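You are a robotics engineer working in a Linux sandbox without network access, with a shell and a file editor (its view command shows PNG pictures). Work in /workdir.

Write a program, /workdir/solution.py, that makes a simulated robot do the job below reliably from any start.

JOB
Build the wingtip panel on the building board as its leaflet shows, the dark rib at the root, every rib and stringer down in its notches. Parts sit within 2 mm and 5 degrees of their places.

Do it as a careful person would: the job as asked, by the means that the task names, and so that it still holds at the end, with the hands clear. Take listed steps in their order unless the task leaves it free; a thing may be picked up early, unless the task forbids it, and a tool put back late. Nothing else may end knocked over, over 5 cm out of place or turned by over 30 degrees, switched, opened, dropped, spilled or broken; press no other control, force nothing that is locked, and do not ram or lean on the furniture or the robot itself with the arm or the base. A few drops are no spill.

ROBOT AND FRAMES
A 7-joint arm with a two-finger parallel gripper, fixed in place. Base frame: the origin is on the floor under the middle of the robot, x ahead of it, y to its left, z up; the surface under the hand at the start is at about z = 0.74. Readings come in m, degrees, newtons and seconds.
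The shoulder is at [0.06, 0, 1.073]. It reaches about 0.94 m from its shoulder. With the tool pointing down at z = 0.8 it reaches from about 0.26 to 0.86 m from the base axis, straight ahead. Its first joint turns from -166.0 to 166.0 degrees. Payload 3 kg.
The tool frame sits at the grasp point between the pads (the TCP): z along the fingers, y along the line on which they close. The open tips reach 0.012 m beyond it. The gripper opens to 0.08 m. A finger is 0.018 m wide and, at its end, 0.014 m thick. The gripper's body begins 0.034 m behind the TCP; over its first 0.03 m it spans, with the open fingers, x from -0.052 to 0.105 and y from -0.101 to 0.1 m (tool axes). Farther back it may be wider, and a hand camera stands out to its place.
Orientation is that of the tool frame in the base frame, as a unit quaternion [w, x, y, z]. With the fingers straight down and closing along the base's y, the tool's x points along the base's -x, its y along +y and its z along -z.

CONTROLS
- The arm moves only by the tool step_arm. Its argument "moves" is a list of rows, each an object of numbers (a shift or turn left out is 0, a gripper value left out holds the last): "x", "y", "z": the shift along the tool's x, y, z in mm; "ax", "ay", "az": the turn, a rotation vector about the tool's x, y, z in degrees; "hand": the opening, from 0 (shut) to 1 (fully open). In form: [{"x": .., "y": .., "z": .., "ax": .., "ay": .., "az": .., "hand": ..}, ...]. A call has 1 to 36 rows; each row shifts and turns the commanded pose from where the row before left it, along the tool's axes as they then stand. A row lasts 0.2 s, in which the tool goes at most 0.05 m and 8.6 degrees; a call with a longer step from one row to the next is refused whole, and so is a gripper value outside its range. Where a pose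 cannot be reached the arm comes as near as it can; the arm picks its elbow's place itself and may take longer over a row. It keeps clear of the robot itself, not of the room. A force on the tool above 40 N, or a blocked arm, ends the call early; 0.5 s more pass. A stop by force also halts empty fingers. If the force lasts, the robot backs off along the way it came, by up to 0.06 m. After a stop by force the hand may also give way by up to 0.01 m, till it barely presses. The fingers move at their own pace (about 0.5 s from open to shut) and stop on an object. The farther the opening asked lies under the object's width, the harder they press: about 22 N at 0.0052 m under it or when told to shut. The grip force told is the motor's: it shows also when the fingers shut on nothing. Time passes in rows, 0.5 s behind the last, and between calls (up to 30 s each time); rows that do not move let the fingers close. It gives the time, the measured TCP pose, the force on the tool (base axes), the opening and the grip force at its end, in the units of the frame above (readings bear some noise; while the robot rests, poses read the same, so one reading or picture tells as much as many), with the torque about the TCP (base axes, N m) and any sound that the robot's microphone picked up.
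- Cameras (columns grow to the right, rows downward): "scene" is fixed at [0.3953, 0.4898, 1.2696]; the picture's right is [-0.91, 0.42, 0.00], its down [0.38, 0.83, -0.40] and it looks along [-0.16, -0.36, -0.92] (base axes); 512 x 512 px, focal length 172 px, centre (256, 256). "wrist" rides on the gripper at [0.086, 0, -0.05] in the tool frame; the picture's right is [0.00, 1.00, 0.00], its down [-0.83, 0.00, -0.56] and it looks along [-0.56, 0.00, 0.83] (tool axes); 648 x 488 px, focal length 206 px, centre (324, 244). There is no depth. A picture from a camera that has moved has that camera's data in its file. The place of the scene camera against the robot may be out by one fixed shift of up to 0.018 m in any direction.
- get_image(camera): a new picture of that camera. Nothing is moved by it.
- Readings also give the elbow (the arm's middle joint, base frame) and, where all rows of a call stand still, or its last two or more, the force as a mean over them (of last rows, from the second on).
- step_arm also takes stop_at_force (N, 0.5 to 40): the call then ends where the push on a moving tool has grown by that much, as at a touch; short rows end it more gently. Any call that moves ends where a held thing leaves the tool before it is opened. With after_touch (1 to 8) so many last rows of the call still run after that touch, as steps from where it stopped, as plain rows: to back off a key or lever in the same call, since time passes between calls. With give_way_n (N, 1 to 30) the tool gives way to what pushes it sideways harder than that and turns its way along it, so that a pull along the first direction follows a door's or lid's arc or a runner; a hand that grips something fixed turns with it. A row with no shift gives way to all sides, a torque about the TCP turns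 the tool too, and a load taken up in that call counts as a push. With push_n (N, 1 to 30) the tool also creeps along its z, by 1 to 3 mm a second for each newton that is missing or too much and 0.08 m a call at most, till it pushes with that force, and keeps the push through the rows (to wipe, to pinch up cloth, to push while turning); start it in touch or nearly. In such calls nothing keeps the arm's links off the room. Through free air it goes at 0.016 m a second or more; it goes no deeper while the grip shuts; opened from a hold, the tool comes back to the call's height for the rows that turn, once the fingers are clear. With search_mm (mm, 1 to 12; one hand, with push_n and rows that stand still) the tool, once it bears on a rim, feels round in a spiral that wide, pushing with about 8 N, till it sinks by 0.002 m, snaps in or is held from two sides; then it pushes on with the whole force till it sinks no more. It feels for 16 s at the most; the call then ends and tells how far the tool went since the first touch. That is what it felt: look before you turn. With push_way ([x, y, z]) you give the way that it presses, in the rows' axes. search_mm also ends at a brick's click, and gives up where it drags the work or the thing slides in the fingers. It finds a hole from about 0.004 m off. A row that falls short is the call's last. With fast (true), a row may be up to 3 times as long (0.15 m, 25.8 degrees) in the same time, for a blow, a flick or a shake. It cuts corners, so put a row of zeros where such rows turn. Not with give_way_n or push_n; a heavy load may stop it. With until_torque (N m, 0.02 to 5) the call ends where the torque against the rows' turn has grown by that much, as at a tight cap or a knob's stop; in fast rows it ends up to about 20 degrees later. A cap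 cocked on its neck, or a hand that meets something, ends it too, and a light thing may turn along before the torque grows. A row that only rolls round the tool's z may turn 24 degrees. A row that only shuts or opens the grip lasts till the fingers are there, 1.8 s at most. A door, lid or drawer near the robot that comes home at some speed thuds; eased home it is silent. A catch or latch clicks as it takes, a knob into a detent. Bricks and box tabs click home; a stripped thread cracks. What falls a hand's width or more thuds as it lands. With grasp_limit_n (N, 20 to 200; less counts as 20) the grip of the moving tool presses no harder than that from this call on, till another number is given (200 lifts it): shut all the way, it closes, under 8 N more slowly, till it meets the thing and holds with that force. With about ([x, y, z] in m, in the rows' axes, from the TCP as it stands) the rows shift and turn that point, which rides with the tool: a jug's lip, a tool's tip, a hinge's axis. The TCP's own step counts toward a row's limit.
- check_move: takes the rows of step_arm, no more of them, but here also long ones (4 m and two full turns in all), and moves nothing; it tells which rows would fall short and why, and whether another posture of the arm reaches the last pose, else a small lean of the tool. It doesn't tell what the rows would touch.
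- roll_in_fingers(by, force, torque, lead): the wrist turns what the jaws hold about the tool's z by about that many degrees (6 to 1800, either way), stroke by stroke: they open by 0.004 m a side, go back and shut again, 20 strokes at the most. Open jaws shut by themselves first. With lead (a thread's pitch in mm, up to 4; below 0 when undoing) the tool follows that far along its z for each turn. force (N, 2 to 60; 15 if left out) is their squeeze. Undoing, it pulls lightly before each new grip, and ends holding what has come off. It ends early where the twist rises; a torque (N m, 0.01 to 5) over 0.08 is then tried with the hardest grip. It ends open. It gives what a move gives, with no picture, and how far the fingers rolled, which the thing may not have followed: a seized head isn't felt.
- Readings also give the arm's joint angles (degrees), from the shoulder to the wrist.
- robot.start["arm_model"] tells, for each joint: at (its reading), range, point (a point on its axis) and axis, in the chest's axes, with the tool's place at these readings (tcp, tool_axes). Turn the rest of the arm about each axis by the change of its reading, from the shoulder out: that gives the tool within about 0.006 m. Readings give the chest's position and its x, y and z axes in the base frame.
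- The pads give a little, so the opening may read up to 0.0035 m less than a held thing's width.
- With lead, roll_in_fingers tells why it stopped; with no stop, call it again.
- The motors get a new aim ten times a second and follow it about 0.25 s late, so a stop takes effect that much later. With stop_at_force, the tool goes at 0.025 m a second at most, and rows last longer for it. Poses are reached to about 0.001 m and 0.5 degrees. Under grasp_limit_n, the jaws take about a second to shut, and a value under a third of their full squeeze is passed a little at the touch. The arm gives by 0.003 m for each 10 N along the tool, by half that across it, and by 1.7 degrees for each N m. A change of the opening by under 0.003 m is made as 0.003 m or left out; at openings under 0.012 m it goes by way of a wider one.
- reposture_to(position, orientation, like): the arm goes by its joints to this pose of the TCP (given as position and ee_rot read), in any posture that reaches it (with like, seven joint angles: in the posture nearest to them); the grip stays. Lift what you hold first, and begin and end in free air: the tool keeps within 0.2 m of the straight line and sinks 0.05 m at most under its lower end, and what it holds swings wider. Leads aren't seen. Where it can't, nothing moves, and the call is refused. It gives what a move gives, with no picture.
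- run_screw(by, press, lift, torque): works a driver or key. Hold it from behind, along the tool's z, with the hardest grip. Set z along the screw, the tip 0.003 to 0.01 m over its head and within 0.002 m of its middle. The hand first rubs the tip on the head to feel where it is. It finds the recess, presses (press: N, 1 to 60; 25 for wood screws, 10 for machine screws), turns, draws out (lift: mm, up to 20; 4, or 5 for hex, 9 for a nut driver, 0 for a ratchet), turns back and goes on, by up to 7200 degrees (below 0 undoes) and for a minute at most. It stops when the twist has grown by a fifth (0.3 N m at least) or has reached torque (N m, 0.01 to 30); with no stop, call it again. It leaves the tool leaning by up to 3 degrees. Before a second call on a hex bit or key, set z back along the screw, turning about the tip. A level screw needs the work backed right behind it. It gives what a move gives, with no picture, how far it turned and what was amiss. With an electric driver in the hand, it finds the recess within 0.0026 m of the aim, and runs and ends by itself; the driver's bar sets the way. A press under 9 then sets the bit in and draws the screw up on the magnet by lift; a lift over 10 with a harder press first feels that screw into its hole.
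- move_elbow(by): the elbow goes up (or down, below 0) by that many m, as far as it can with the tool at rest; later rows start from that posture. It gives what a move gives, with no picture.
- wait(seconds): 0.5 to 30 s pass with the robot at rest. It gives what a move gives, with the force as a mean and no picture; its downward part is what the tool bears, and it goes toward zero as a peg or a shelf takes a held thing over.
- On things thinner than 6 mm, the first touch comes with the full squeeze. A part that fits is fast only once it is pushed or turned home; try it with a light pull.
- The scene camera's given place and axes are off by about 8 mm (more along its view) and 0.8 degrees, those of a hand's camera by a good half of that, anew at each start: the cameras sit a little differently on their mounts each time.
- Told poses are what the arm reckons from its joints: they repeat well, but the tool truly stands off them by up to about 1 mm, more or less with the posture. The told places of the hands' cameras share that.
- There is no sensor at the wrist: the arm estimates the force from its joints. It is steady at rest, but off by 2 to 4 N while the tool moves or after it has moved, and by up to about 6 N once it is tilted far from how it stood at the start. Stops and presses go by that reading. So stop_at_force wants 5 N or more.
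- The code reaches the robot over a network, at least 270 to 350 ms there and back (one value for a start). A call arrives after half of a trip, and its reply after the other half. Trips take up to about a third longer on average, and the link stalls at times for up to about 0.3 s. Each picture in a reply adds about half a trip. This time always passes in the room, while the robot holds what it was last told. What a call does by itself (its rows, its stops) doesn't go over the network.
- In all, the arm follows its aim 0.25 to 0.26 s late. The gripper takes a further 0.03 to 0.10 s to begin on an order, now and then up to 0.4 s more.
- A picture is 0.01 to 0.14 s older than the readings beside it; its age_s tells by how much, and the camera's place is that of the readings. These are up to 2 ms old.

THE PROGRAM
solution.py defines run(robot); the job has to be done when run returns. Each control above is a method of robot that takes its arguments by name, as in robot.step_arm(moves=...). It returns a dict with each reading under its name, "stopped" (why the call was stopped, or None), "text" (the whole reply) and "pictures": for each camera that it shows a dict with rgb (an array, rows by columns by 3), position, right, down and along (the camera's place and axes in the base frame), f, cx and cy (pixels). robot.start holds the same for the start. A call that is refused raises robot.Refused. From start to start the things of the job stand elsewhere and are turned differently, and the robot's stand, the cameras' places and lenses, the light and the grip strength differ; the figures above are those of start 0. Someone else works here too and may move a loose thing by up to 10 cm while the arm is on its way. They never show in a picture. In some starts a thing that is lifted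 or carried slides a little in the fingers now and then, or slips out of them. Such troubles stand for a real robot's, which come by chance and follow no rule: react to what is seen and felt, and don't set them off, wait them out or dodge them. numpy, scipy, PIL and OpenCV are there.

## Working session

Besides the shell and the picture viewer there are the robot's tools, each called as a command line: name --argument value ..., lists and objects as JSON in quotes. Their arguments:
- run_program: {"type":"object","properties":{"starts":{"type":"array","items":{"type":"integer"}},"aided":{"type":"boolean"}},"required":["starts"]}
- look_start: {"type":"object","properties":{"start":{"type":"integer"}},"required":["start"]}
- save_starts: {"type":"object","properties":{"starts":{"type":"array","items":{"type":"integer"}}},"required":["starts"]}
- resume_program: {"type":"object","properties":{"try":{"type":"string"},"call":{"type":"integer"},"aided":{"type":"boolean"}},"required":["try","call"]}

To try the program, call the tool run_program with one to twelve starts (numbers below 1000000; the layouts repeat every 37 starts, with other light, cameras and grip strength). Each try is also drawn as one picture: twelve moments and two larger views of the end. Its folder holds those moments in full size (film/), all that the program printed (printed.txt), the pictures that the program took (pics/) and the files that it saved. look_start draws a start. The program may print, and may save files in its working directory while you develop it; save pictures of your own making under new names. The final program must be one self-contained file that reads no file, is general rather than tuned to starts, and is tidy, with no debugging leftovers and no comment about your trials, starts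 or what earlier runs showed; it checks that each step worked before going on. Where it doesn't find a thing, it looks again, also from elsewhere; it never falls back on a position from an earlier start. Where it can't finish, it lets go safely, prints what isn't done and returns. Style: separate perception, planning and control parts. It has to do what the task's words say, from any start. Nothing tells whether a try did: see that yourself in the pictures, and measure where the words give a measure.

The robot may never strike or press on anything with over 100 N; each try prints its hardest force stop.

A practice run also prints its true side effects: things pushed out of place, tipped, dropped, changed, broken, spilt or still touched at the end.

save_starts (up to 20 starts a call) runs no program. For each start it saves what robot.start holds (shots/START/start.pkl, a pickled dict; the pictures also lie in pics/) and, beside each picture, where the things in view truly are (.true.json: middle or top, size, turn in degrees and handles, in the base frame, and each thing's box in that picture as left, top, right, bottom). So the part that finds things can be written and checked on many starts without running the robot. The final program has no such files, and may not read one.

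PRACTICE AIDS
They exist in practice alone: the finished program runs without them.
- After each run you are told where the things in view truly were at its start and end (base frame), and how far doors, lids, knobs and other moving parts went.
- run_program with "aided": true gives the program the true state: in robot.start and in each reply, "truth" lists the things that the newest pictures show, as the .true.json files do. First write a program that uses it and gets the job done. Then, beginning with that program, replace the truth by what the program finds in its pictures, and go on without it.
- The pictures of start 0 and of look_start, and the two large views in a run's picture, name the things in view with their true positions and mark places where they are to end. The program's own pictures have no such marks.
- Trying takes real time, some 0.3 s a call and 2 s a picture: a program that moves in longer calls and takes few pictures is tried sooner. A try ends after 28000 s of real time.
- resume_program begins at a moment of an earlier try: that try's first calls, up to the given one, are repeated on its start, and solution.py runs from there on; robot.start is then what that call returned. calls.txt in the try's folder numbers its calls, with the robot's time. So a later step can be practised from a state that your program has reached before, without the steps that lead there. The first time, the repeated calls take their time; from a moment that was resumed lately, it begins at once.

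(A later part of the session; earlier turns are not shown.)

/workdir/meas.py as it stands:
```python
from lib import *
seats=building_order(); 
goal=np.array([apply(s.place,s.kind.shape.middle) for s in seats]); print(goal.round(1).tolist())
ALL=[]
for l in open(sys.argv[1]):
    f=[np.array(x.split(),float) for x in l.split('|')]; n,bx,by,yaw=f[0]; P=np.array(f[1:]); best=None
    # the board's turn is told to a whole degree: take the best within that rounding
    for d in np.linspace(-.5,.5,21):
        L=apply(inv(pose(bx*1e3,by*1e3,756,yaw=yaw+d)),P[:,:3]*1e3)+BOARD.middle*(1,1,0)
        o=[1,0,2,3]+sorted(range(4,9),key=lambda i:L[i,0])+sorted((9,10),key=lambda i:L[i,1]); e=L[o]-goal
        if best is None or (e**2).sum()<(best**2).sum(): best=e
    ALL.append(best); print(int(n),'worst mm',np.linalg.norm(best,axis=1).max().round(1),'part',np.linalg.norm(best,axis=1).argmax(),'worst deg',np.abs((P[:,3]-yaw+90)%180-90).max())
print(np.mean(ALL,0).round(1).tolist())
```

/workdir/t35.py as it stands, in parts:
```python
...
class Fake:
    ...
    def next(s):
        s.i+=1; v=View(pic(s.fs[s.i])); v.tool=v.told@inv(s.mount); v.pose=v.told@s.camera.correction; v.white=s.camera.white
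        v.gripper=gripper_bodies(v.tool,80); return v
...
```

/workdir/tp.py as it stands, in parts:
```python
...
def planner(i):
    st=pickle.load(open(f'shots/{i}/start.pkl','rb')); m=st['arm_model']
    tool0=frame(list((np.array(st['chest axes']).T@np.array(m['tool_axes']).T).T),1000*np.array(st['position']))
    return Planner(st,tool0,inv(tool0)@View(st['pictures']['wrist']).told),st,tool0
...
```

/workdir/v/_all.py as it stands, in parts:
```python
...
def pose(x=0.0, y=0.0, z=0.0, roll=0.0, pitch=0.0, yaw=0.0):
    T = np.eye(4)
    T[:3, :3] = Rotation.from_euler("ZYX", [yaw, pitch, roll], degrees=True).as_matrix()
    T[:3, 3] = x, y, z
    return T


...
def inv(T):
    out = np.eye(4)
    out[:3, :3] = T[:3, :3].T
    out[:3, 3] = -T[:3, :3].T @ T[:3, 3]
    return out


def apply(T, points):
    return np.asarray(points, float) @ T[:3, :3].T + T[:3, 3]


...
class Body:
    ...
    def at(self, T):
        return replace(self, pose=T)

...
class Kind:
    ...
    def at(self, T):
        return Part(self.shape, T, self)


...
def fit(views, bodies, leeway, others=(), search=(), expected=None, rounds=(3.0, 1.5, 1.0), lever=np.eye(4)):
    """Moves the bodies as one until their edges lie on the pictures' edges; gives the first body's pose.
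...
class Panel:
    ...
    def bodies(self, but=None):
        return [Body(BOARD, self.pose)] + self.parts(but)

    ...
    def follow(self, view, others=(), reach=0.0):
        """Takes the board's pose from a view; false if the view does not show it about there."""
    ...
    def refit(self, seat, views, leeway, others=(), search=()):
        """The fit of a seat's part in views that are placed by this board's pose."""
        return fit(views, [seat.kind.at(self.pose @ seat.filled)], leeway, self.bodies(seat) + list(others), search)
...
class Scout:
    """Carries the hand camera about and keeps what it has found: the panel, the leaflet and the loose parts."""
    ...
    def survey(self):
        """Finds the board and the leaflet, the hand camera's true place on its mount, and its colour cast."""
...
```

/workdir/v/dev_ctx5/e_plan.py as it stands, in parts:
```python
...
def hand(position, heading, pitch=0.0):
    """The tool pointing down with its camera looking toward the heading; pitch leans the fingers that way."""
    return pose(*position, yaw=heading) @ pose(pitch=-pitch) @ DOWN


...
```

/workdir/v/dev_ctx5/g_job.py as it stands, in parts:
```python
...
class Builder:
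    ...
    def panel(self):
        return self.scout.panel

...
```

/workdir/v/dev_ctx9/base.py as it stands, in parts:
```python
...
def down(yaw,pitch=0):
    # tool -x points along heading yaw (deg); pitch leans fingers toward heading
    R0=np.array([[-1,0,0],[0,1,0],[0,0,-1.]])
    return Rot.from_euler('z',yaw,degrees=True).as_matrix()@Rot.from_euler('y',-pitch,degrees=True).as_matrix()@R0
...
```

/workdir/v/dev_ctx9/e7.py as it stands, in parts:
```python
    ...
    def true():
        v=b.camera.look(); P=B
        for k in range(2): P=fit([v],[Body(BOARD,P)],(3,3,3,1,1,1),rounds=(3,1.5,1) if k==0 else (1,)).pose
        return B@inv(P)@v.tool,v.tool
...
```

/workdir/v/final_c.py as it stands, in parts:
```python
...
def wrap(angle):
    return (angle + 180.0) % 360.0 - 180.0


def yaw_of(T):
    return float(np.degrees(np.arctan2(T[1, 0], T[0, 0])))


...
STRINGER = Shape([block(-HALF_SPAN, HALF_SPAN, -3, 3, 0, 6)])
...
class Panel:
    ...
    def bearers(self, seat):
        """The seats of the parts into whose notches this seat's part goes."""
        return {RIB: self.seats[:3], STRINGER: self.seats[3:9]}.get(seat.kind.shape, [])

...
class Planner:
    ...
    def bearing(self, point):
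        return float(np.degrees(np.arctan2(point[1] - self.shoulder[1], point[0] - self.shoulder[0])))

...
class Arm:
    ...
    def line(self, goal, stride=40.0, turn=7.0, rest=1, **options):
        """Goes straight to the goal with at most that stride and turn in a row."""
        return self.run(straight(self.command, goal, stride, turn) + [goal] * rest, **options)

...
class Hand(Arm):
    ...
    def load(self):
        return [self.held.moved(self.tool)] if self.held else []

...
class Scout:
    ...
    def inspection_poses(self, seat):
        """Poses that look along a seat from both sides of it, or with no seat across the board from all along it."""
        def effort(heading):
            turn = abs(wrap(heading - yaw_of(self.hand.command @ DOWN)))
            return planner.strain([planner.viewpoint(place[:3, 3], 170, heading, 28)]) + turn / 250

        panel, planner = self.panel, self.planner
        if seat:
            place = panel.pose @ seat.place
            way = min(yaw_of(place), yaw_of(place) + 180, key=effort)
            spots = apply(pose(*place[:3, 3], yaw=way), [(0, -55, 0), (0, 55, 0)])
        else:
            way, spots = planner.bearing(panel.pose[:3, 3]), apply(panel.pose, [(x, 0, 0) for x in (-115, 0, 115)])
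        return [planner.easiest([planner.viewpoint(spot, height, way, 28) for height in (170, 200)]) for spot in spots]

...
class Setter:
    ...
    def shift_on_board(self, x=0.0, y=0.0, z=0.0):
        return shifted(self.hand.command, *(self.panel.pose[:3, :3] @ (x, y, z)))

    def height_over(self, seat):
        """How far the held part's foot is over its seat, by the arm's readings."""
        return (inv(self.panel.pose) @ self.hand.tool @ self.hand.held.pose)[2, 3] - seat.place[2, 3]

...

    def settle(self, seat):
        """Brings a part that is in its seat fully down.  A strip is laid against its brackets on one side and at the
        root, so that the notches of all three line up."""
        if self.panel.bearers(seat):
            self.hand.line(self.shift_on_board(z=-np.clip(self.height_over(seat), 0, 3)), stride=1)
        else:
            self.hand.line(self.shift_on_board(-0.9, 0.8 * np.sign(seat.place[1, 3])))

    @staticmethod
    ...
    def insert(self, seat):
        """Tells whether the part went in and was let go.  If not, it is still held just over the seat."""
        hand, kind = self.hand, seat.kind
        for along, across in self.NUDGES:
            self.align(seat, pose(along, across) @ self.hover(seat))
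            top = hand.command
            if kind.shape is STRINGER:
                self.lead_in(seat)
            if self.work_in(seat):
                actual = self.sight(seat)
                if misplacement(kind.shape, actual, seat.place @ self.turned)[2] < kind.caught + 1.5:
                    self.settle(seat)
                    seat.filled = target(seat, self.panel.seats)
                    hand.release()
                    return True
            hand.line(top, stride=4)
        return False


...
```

View /workdir/v/b.png

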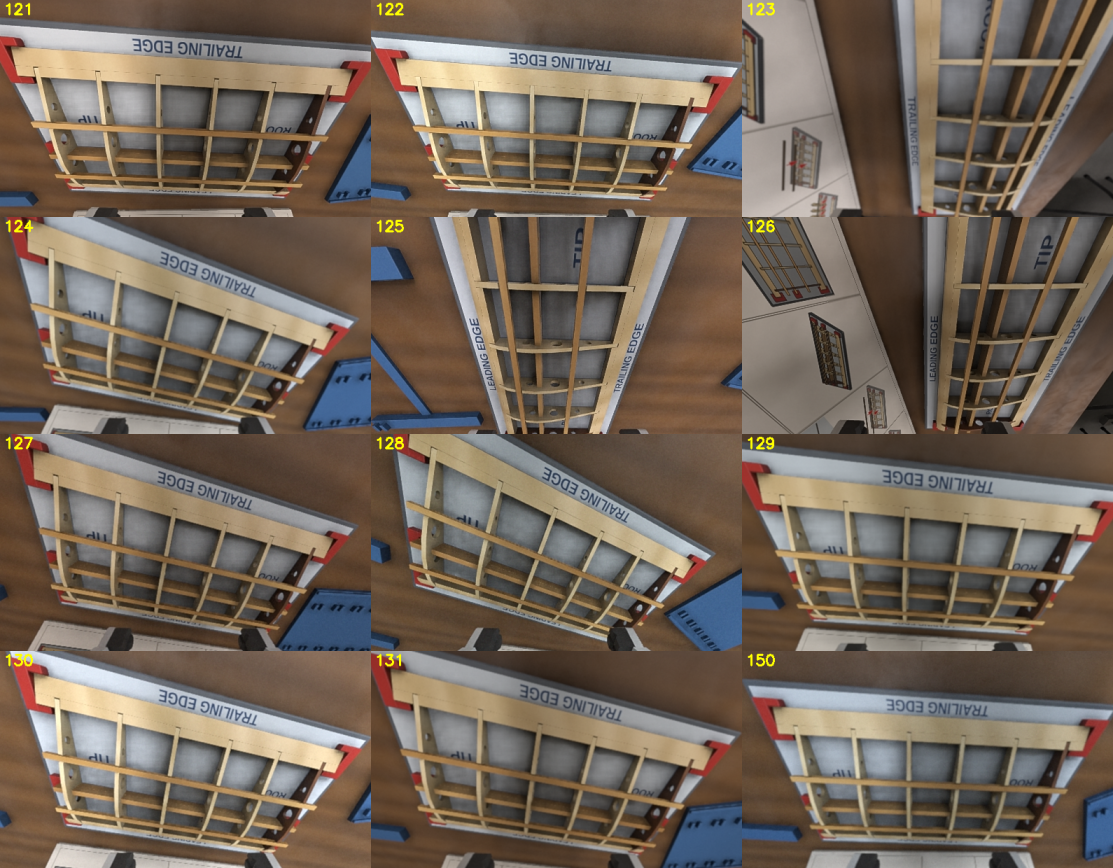

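View /workdir/v/a.png

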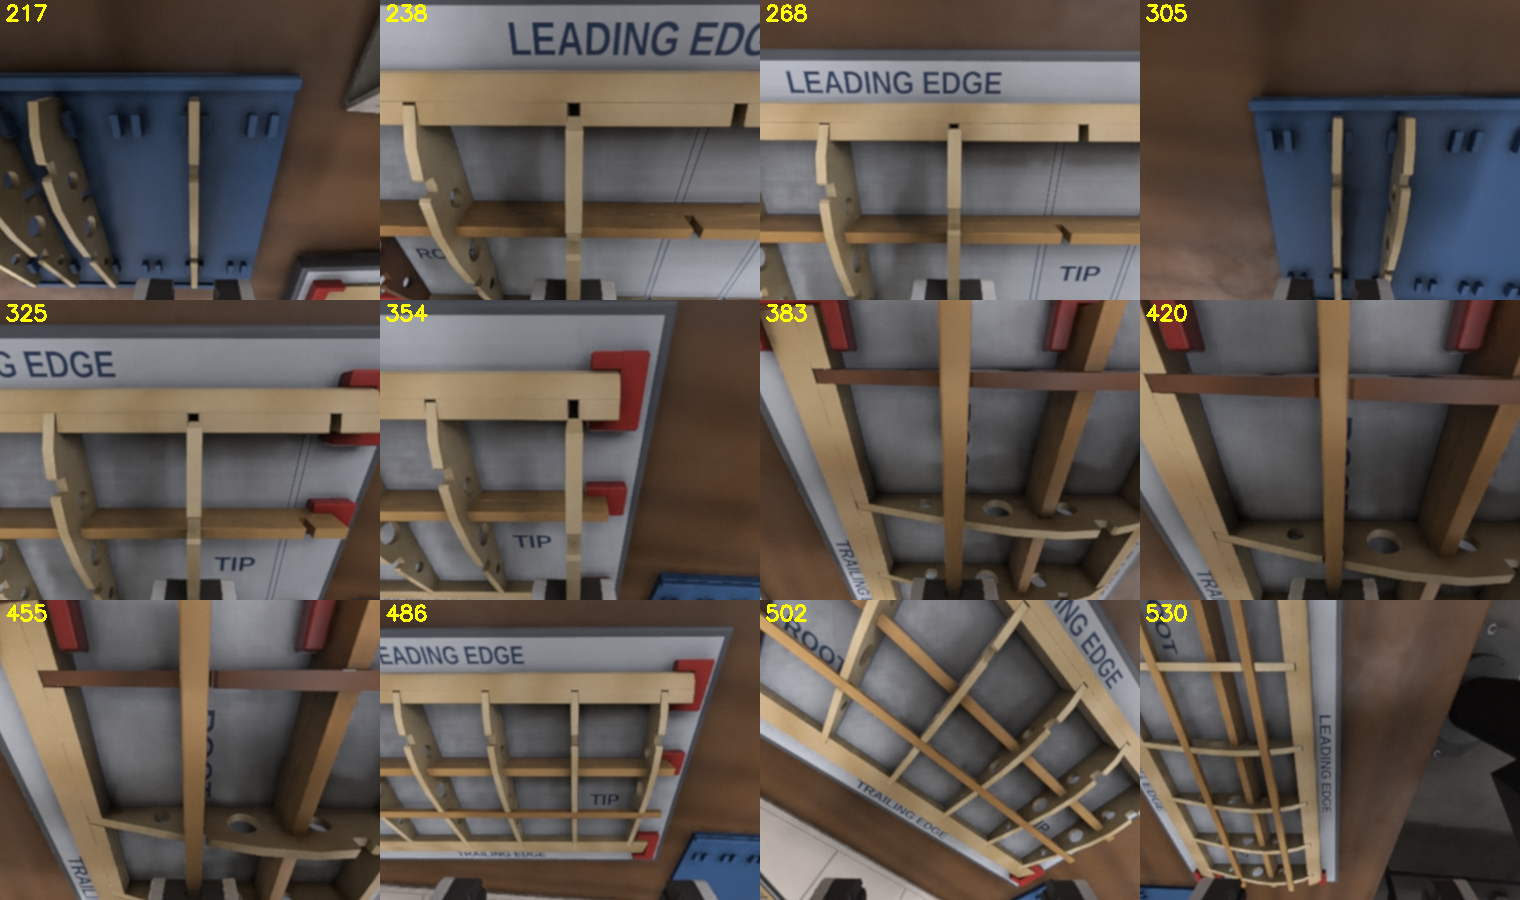

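```bash
cd /workdir && cat > t39.py <<'EOF'
from t35 import *
def one(d):
    h=Fake(d); sc=Scout(h); sc.look_from=lambda T:h.next(); sc.survey(); P=sc.panel
    for s in P.seats: s.filled=s.place.copy()
    views=[]
    for i in range(len(h.fs)-9,len(h.fs)-1):
        h.i=i; v=h.next()
        if v.tool[2,3]>850 and P.follow(v): views.append((v,inv(P.pose)@v.pose))
    for v,pl in views: v.pose=P.pose@pl
    vs=[v for v,_ in views]; out=[]
    for s in P.seats:
        seen=P.refit(s,vs,(1,1,1,1,.5,.5)); seen=fit(vs,[s.kind.at(seen.pose)],(2,2,1,1,.5,.5),P.bodies(s))
        out.append(apply(inv(P.pose)@seen.pose,s.kind.shape.middle)-apply(s.place,s.kind.shape.middle))
    out=np.array(out); n=np.linalg.norm(out,axis=1)
    return d[5:],len(vs),'worst',round(n.max(),1),int(n.argmax()),'stringers',out[9].round(1),out[10].round(1)
if __name__=='__main__':
    ds=[d for p in sys.argv[1:] for d in sorted(glob.glob(f'runs/{p}*'))]
    with mp.Pool(2) as Q:
        for r in Q.imap(one,ds): print(*r)
EOF
OMP_NUM_THREADS=1 python3 t39.py 052; grep "^125\|^123\|^128" v/m52.txt > v/m1.txt; sed 's/^print(np.mean.*/for a in ALL: print(a[:,:2].round(1).tolist())/' meas.py > v/meas2.py; PYTHONPATH=. python3 v/meas2.py v/m1.txt | tail -3
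```

```text
052_start121 5 worst 0.4 10 stringers [ 0.2  0.3 -0. ] [-0.3  0.3  0.1]
052_start122 5 worst 0.5 2 stringers [-0.4 -0.3 -0.1] [-0.1 -0.1 -0. ]
052_start123 7 worst 1.2 10 stringers [ 0.2 -0.4 -0. ] [-1.1 -0.3  0.4]
052_start124 5 worst 0.6 10 stringers [ 0.3  0.3 -0.1] [-0.4  0.4  0.1]
052_start125 5 worst 1.6 10 stringers [-0.2 -0.  -0.2] [-1.5  0.5 -0. ]
052_start126 8 worst 0.6 10 stringers [-0.1  0.3  0. ] [-0.4  0.5  0. ]
052_start127 5 worst 0.5 10 stringers [-0.2  0.4 -0.1] [-0.2  0.5  0. ]
052_start128 5 worst 0.9 9 stringers [-0.9  0.   0.1] [-0.7  0.4  0.1]
052_start129 5 worst 0.9 10 stringers [-0.1  0.4 -0.1] [0.9 0.3 0.1]
052_start130 5 worst 0.9 9 stringers [-0.7  0.5 -0.1] [0.1 0.3 0.1]
052_start131 5 worst 1.0 9 stringers [0.9 0.4 0.1] [0.2 0.3 0.1]
052_start150 5 worst 0.8 9 stringers [-0.2  0.7  0.1] [-0.2  0.5  0.3]Traceback (most recent call last):
  File "/workdir/v/meas2.py", line 1, in <module>
    from lib import *
  File "/workdir/lib.py", line 4, in <module>
    exec(compile(src,'/workdir/v/_all.py','exec'))
    ~~~~^^^^^^^^^^^^^^^^^^^^^^^^^^^^^^^^^^^^^^^^^^
  File "/workdir/v/_all.py", line 14, in <module>
    import cv2
ModuleNotFoundError: No module named 'cv2'
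```

```bash
cd /workdir && cp v/meas2.py meas2.py && python3 meas2.py v/m1.txt | tail -3; cat > t40.py <<'EOF'
import re,glob,numpy as np
num=lambda s:np.array(s.split(),float)
R=[]
for f in sorted(glob.glob('runs/0[345]*/log.txt')):
    if int(f[5:8])<36: continue
    for sec in open(f).read().split('===== ')[1:]:
        if not sec.startswith('stringer') or 'SLIP' in sec or 'fallen' in sec: continue
        g=re.search(r'grip \S+ \[(.*?)\] \[(.*?)\]',sec); al=re.findall(r'align \d+ \[(.*?)\]',sec); si=re.findall(r'sits \((.*?),.*?\) \[(.*?)\]',sec)
        ins=re.findall(r'INSPECT stringer.*?mm \[(.*?)\].* J',sec); ne=re.search(r'near \[(.*?)\]',sec); H=re.search(r'HOLD \[(.*?)\]',sec); hs=re.findall(r'hold \[(.*?)\]',sec)
        if not(g and al and si and ins and H): continue
        turn=-1 if abs(num(g[2])[5])>90 else 1; flip=-1 if abs(num(g[1])[5])>90 else 1
        # signs: along the tool's heading
        R.append((num(g[1])[0]*flip,num(ne[1])[0]*flip,num(H[1])[0]*flip,sum(num(h)[0] for h in hs)*flip,num(al[-1])[0]*flip,num(si[-1][1])[0]*flip,num(ins[0])[0]*turn*flip,float(si[-1][0])))
R=np.array(R); np.set_printoptions(precision=2,suppress=True,linewidth=150)
print(len(R),'cols: gripx near HOLD holds align sits inspect nudge'); print(R.mean(0)); print(R.std(0))
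E=R[:,6]-R[:,5]; print('inspect-sits',E.mean(),E.std(),'corr',[round(np.corrcoef(E,R[:,k])[0,1],2) for k in range(6)])
print(np.percentile(abs(R[:,6]),[50,90,99,100])); print(R[np.argsort(-abs(R[:,6]))[:8]])
EOF
python3 t40.py
```

```text
[[-0.3, -0.0], [-0.3, 0.8], [-0.4, -0.0], [-0.2, -0.5], [-0.6, -0.1], [-0.4, -0.4], [-0.2, -0.8], [-0.6, -0.3], [-0.4, -0.7], [-0.3, -0.6], [-1.2, -1.3]]
[[-0.4, -0.3], [-0.3, -0.4], [-0.5, -0.2], [-0.8, 0.6], [-0.2, 0.6], [-1.0, 0.4], [-0.4, 0.4], [0.1, 0.3], [-0.7, 0.2], [-0.3, 0.9], [-1.8, 1.0]]
[[-0.5, -0.6], [-0.0, -0.2], [-0.4, -0.0], [-0.7, 0.1], [-0.0, 0.1], [-0.2, 0.8], [-0.2, 0.0], [-0.4, 0.7], [-0.4, -0.1], [-1.8, 0.4], [-1.0, 0.1]]
77 cols: gripx near HOLD holds align sits inspect nudge
[-63.     0.22  -0.02   0.04  -0.05   0.11   0.07   0.  ]
[0.   0.63 0.23 0.1  0.3  0.38 0.15 0.  ]
inspect-sits -0.038701298701298716 0.36154556627321527 corr [np.float64(nan), np.float64(-0.02), np.float64(-0.17), np.float64(-0.06), np.float64(-0.42), np.float64(-0.92)]
[0.14 0.26 0.29 0.31]
[[-63.    -0.02   0.12   0.1    0.31   0.51   0.31   0.  ]
 [-63.     0.16   0.22   0.01  -0.07   0.68   0.29   0.  ]
 [-63.    -0.47  -0.01  -0.03  -0.38   0.24   0.29   0.  ]
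 [-63.     1.    -0.12   0.23  -0.36   0.37  -0.28   0.  ]
 [-63.     0.44   0.06  -0.05  -0.35  -0.25   0.28   0.  ]
 [-63.    -0.09   0.23   0.12  -0.06   0.59   0.27   0.  ]
 [-63.     0.33  -0.12  -0.05   0.3    0.36   0.26   0.  ]
 [-63.     0.27  -0.37   0.25  -0.61  -0.17   0.26   0.  ]]
numpy/lib/_function_base_impl.py:3065: RuntimeWarning: invalid value encountered in divide
  c /= stddev[:, None]
numpy/lib/_function_base_impl.py:3066: RuntimeWarning: invalid value encountered in divide
  c /= stddev[None, :]
```

```bash
cd /workdir && sed -n '/^class Panel/,$p' dev/d_find.py | sed -n '/def follow/,$p'; cat > t41.py <<'EOF'
from t35 import *
def one(d):
    h=Fake(d); sc=Scout(h); sc.look_from=lambda T:h.next(); sc.survey(); P=sc.panel
    for s in P.seats: s.filled=s.place.copy()
    views=[]
    for i in range(len(h.fs)-14,len(h.fs)-1):
        h.i=i; v=h.next()
        if v.tool[2,3]>850 and abs((inv(P.pose)@v.tool)[1,0])>0.6 and P.follow(v): views.append((v,inv(P.pose)@v.pose))
    for v,pl in views: v.pose=P.pose@pl
    vs=[v for v,_ in views][-3:]; out=[]
    for s in P.seats[9:]:
        x=lambda f:round(float((inv(P.pose)@f.pose)[0,3]),1)
        a=P.refit(s,vs,(1,1,1,1,.5,.5)); b=fit(vs,[s.kind.at(a.pose)],(3,1,1,1,.5,.5),P.bodies(s),[((0,),(4,))])
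        out.append((x(a),x(b),round(float(b.lengthwise),2),[x(fit([v],[s.kind.at(b.pose)],(3,.1,.1,.1,.05,.05),P.bodies(s))) for v in vs]))
    return d[5:],*out
if __name__=='__main__':
    ds=[d for p in sys.argv[1:] for d in sorted(glob.glob(f'runs/{p}*'))]
    with mp.Pool(2) as Q:
        for r in Q.imap(one,ds): print(*r)
EOF
OMP_NUM_THREADS=1 python3 t41.py 052 051_start11
```

```text
    def follow(self, view, others=(), reach=0.0):
        """Takes the board's pose from a view; false if the view does not show it about there."""
        def fitted(search):
            return fit([view], self.bodies(), (3, 3, 0.7, 0.15, 0.15, 1), others, search, level(self.pose, BOARD_Z))

        seen = fitted(())
        if reach or seen.support < 0.65:
            seen = max(seen, fitted([((0, 1), (reach + 6, reach + 6)), ((1, 5), (2, 1))]), key=lambda f: f.support)
        log('  follow', seen.support, seen.samples, to_step(inv(self.pose) @ seen.pose))  #DBG
        if seen.support < 0.5 or seen.samples < 60:
            return False
        self.pose = seen.pose
        return True

    def refit(self, seat, views, leeway, others=(), search=()):
        """The fit of a seat's part in views that are placed by this board's pose."""
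        return fit(views, [seat.kind.at(self.pose @ seat.filled)], leeway, self.bodies(seat) + list(others), search)
052_start121 (0.2, 0.4, 0.6, [0.0, -0.4, 0.7]) (-0.2, -0.4, 0.63, [-0.5, -0.4, 0.0])
052_start122 (-0.1, -0.3, 0.67, [-0.6, 0.7, -0.1]) (0.2, 0.3, 0.73, [0.5, 0.7, 0.2])
052_start123 (0.1, -0.0, 0.62, [0.0, 0.5, -0.1]) (-0.8, -0.9, 0.89, [-1.0, -0.9, -1.0])
052_start124 (0.3, 0.4, 0.89, [0.5, 0.5, 0.2]) (-0.3, -0.3, 0.75, [-0.2, -0.1, -0.3])
052_start125 (0.0, 0.0, 0.0, []) (0.0, 0.0, 0.0, [])
052_start126 (-0.0, -0.1, 0.72, [0.0, -0.0, -0.1]) (-0.3, -0.3, 0.7, [-0.2, -0.4, -0.3])
052_start127 (-0.1, -0.1, 0.88, [0.2, -0.1, -0.2]) (-0.1, -0.1, 0.88, [-0.1, 0.0, -0.2])
052_start128 (-0.7, -1.0, 0.81, [-0.9, 0.2, -1.1]) (-0.4, -0.5, 0.62, [-2.7, 0.0, -0.6])
052_start129 (-0.1, -0.1, 0.83, [-0.0, 0.0, -0.5]) (0.7, 0.9, 0.82, [0.6, 1.1, 0.9])
052_start130 (-0.5, -0.6, 0.89, [-0.4, -0.5, -0.7]) (0.1, 0.1, 0.83, [0.2, 0.6, 0.0])
052_start131 (0.3, 0.4, 0.88, [0.9, 0.4, 0.2]) (0.1, 0.1, 0.87, [0.1, 0.1, 0.1])
052_start150 (-0.1, -0.0, 0.8, [0.2, 0.0, -0.4]) (-0.1, -0.1, 0.86, [-0.1, -0.2, -0.1])
051_start110 (-0.0, -0.2, 0.69, [-0.3, 2.2, 0.3]) (0.1, -0.1, 0.75, [-0.5, 0.1, 0.3])
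051_start111 (0.3, -0.4, 0.53, [-0.3, -1.0, 0.8]) (0.7, 1.0, 0.69, [0.3, 2.3, 1.0])
051_start112 (-0.0, 0.2, 0.53, [-0.3, 1.6, 0.2]) (-0.6, -0.6, 0.74, [-0.6, -0.6, -0.6])
051_start113 (-0.0, 0.0, 0.9, [0.2, 0.1, -0.1]) (-0.1, -0.1, 0.85, [-0.2, -0.2, -0.0])
051_start114 (0.0, 0.2, 0.7, [-0.0, -0.3, 0.6]) (0.4, 0.7, 0.77, [-0.3, 1.1, 0.8])
051_start115 (0.1, 0.1, 0.55, [0.2, -0.2, 0.1]) (0.2, 0.3, 0.86, [0.5, 0.3, 0.1])
051_start116 (-1.1, -1.1, 0.72, [-1.2, -1.2, -1.0]) (-0.2, -0.3, 0.66, [-0.7, -0.4, 0.0])
051_start117 (-0.1, -0.3, 0.74, [-0.3, -0.4, 0.1]) (0.1, 0.1, 0.75, [-0.2, 0.3, 0.2])
051_start118 (-0.1, -0.1, 0.55, [-0.9, -0.8, 0.1]) (-0.5, -0.6, 0.72, [-2.4, -0.8, -0.6])
051_start119 (0.2, 0.7, 0.79, [0.7, 0.7, 0.1]) (-0.2, -0.2, 0.85, [-0.2, 0.0, -0.3])
```

```bash
cd /workdir && cat > t42.py <<'EOF'
import re,glob,sys,numpy as np
num=lambda s:np.array(s.split(),float)
R=[]
for f in sorted(glob.glob('runs/0[345]*/log.txt')):
    if not int(sys.argv[1])<=int(f[5:8])<=int(sys.argv[2]): continue
    T=open(f).read()
    for y in ('-21','44'):
        secs=[s for s in T.split('===== ')[1:] if s.startswith(f'stringer at x 0, y {y} ') and 'sits' in s]
        fin=re.findall(rf'INSPECT stringer at x 0, y {y} mm \[(.*?)\] \S+ (\S+).* J',T)
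        if not secs or len(fin)<2: continue
        sec=secs[-1]; g=re.findall(r'grip \S+ \[(.*?)\] \[(.*?)\]',sec); si=re.findall(r'sits \((.*?),.*?\) \[(.*?)\]',sec)
        if not g: continue
        turn=-1 if abs(num(g[-1][1])[5])>90 else 1; flip=-1 if abs(num(g[-1][0])[5])>90 else 1
        R.append((num(si[-1][1])[0]*flip,num(fin[-1][0])[0]*turn*flip,float(fin[-1][1])))
R=np.array(R); np.set_printoptions(precision=2,suppress=True,linewidth=150)
print(len(R),R.mean(0),R.std(0),'corr',np.corrcoef(R[:,0],R[:,1])[0,1],'slope',np.polyfit(R[:,0],R[:,1],1),'resid',np.std(R[:,1]-R[:,0])); print(R[np.argsort(-abs(R[:,1]))[:8]].tolist())
EOF
python3 t42.py 36 50
```

```text
102 [0.1  0.18 0.78] [0.38 0.4  0.09] corr 0.7050739956144484 slope [0.74 0.11] resid 0.29808663515955536
[[0.98, 1.08, 0.88], [0.29, 1.05, 0.72], [-0.45, -0.96, 0.83], [0.64, 0.93, 0.7], [0.68, 0.88, 0.66], [0.51, 0.86, 0.8], [0.84, 0.85, 0.82], [0.51, 0.84, 0.82]]
```

```bash
cd /workdir && python3 - <<'EOF'
p='dev/g_job.py'; s=open(p).read()
old=s[s.index("    def settle(self, seat):"):s.index("        else:\n            self.hand.line(self.shift_on_board(-0.9")]
new='''    def settle(self, seat, actual):
        """Brings a part that is in its seat fully down.  A stringer has no end stops and is drawn along to its place.
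        A strip is laid against its brackets on one side and at the root, so that the notches of all three line up."""
        if self.panel.bearers(seat):
            beyond = actual[0, 3] if seat.kind.shape is STRINGER and abs(actual[0, 3]) > 0.35 else 0.0
            self.hand.line(self.shift_on_board(-0.85 * beyond, z=-np.clip(self.height_over(seat), 0, 3)), stride=1)
'''
s=s.replace(old,new)
assert s.count("self.settle(seat)")==1; s=s.replace("self.settle(seat)","self.settle(seat, actual)")
old='''            way, spots = planner.bearing(panel.pose[:3, 3]), apply(panel.pose, [(x, 0, 0) for x in (-115, 0, 115)])
'''
new='''            across = yaw_of(panel.pose) + np.array((90, -90))
            way = min(across, key=lambda heading: abs(wrap(heading - planner.bearing(panel.pose[:3, 3]))))
            spots = apply(panel.pose, [(x, 0, 0) for x in (-115, 0, 115)])
'''
assert old in s; s=s.replace(old,new)
open(p,'w').write(s)
EOF
python3 build.py final && python3 chk.py v; cp solution.py v/final_d.py; diff v/final_c.py v/final_d.py | wc -l
python3 - <<'EOF'
import json,numpy as np
for n in range(37):
    b=[t for t in json.load(open(f'/workdir/shots/{n}/pics/000_scene.true.json'))['things'] if t['name']=='building board'][0]
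    a=(b['yaw']+90-np.degrees(np.arctan2(b['centre'][1],b['centre'][0]-.06))+90)%180-90
    if abs(a)>18: print(n,round(a),end='; ')
EOF
```

```text
never loaded ['_']
undefined []
2122 lines; long 0
23
8 -19; 9 -19; 14 89; 17 -23; 27 -26; 28 -18; 34 -21; 35 -20; 
```

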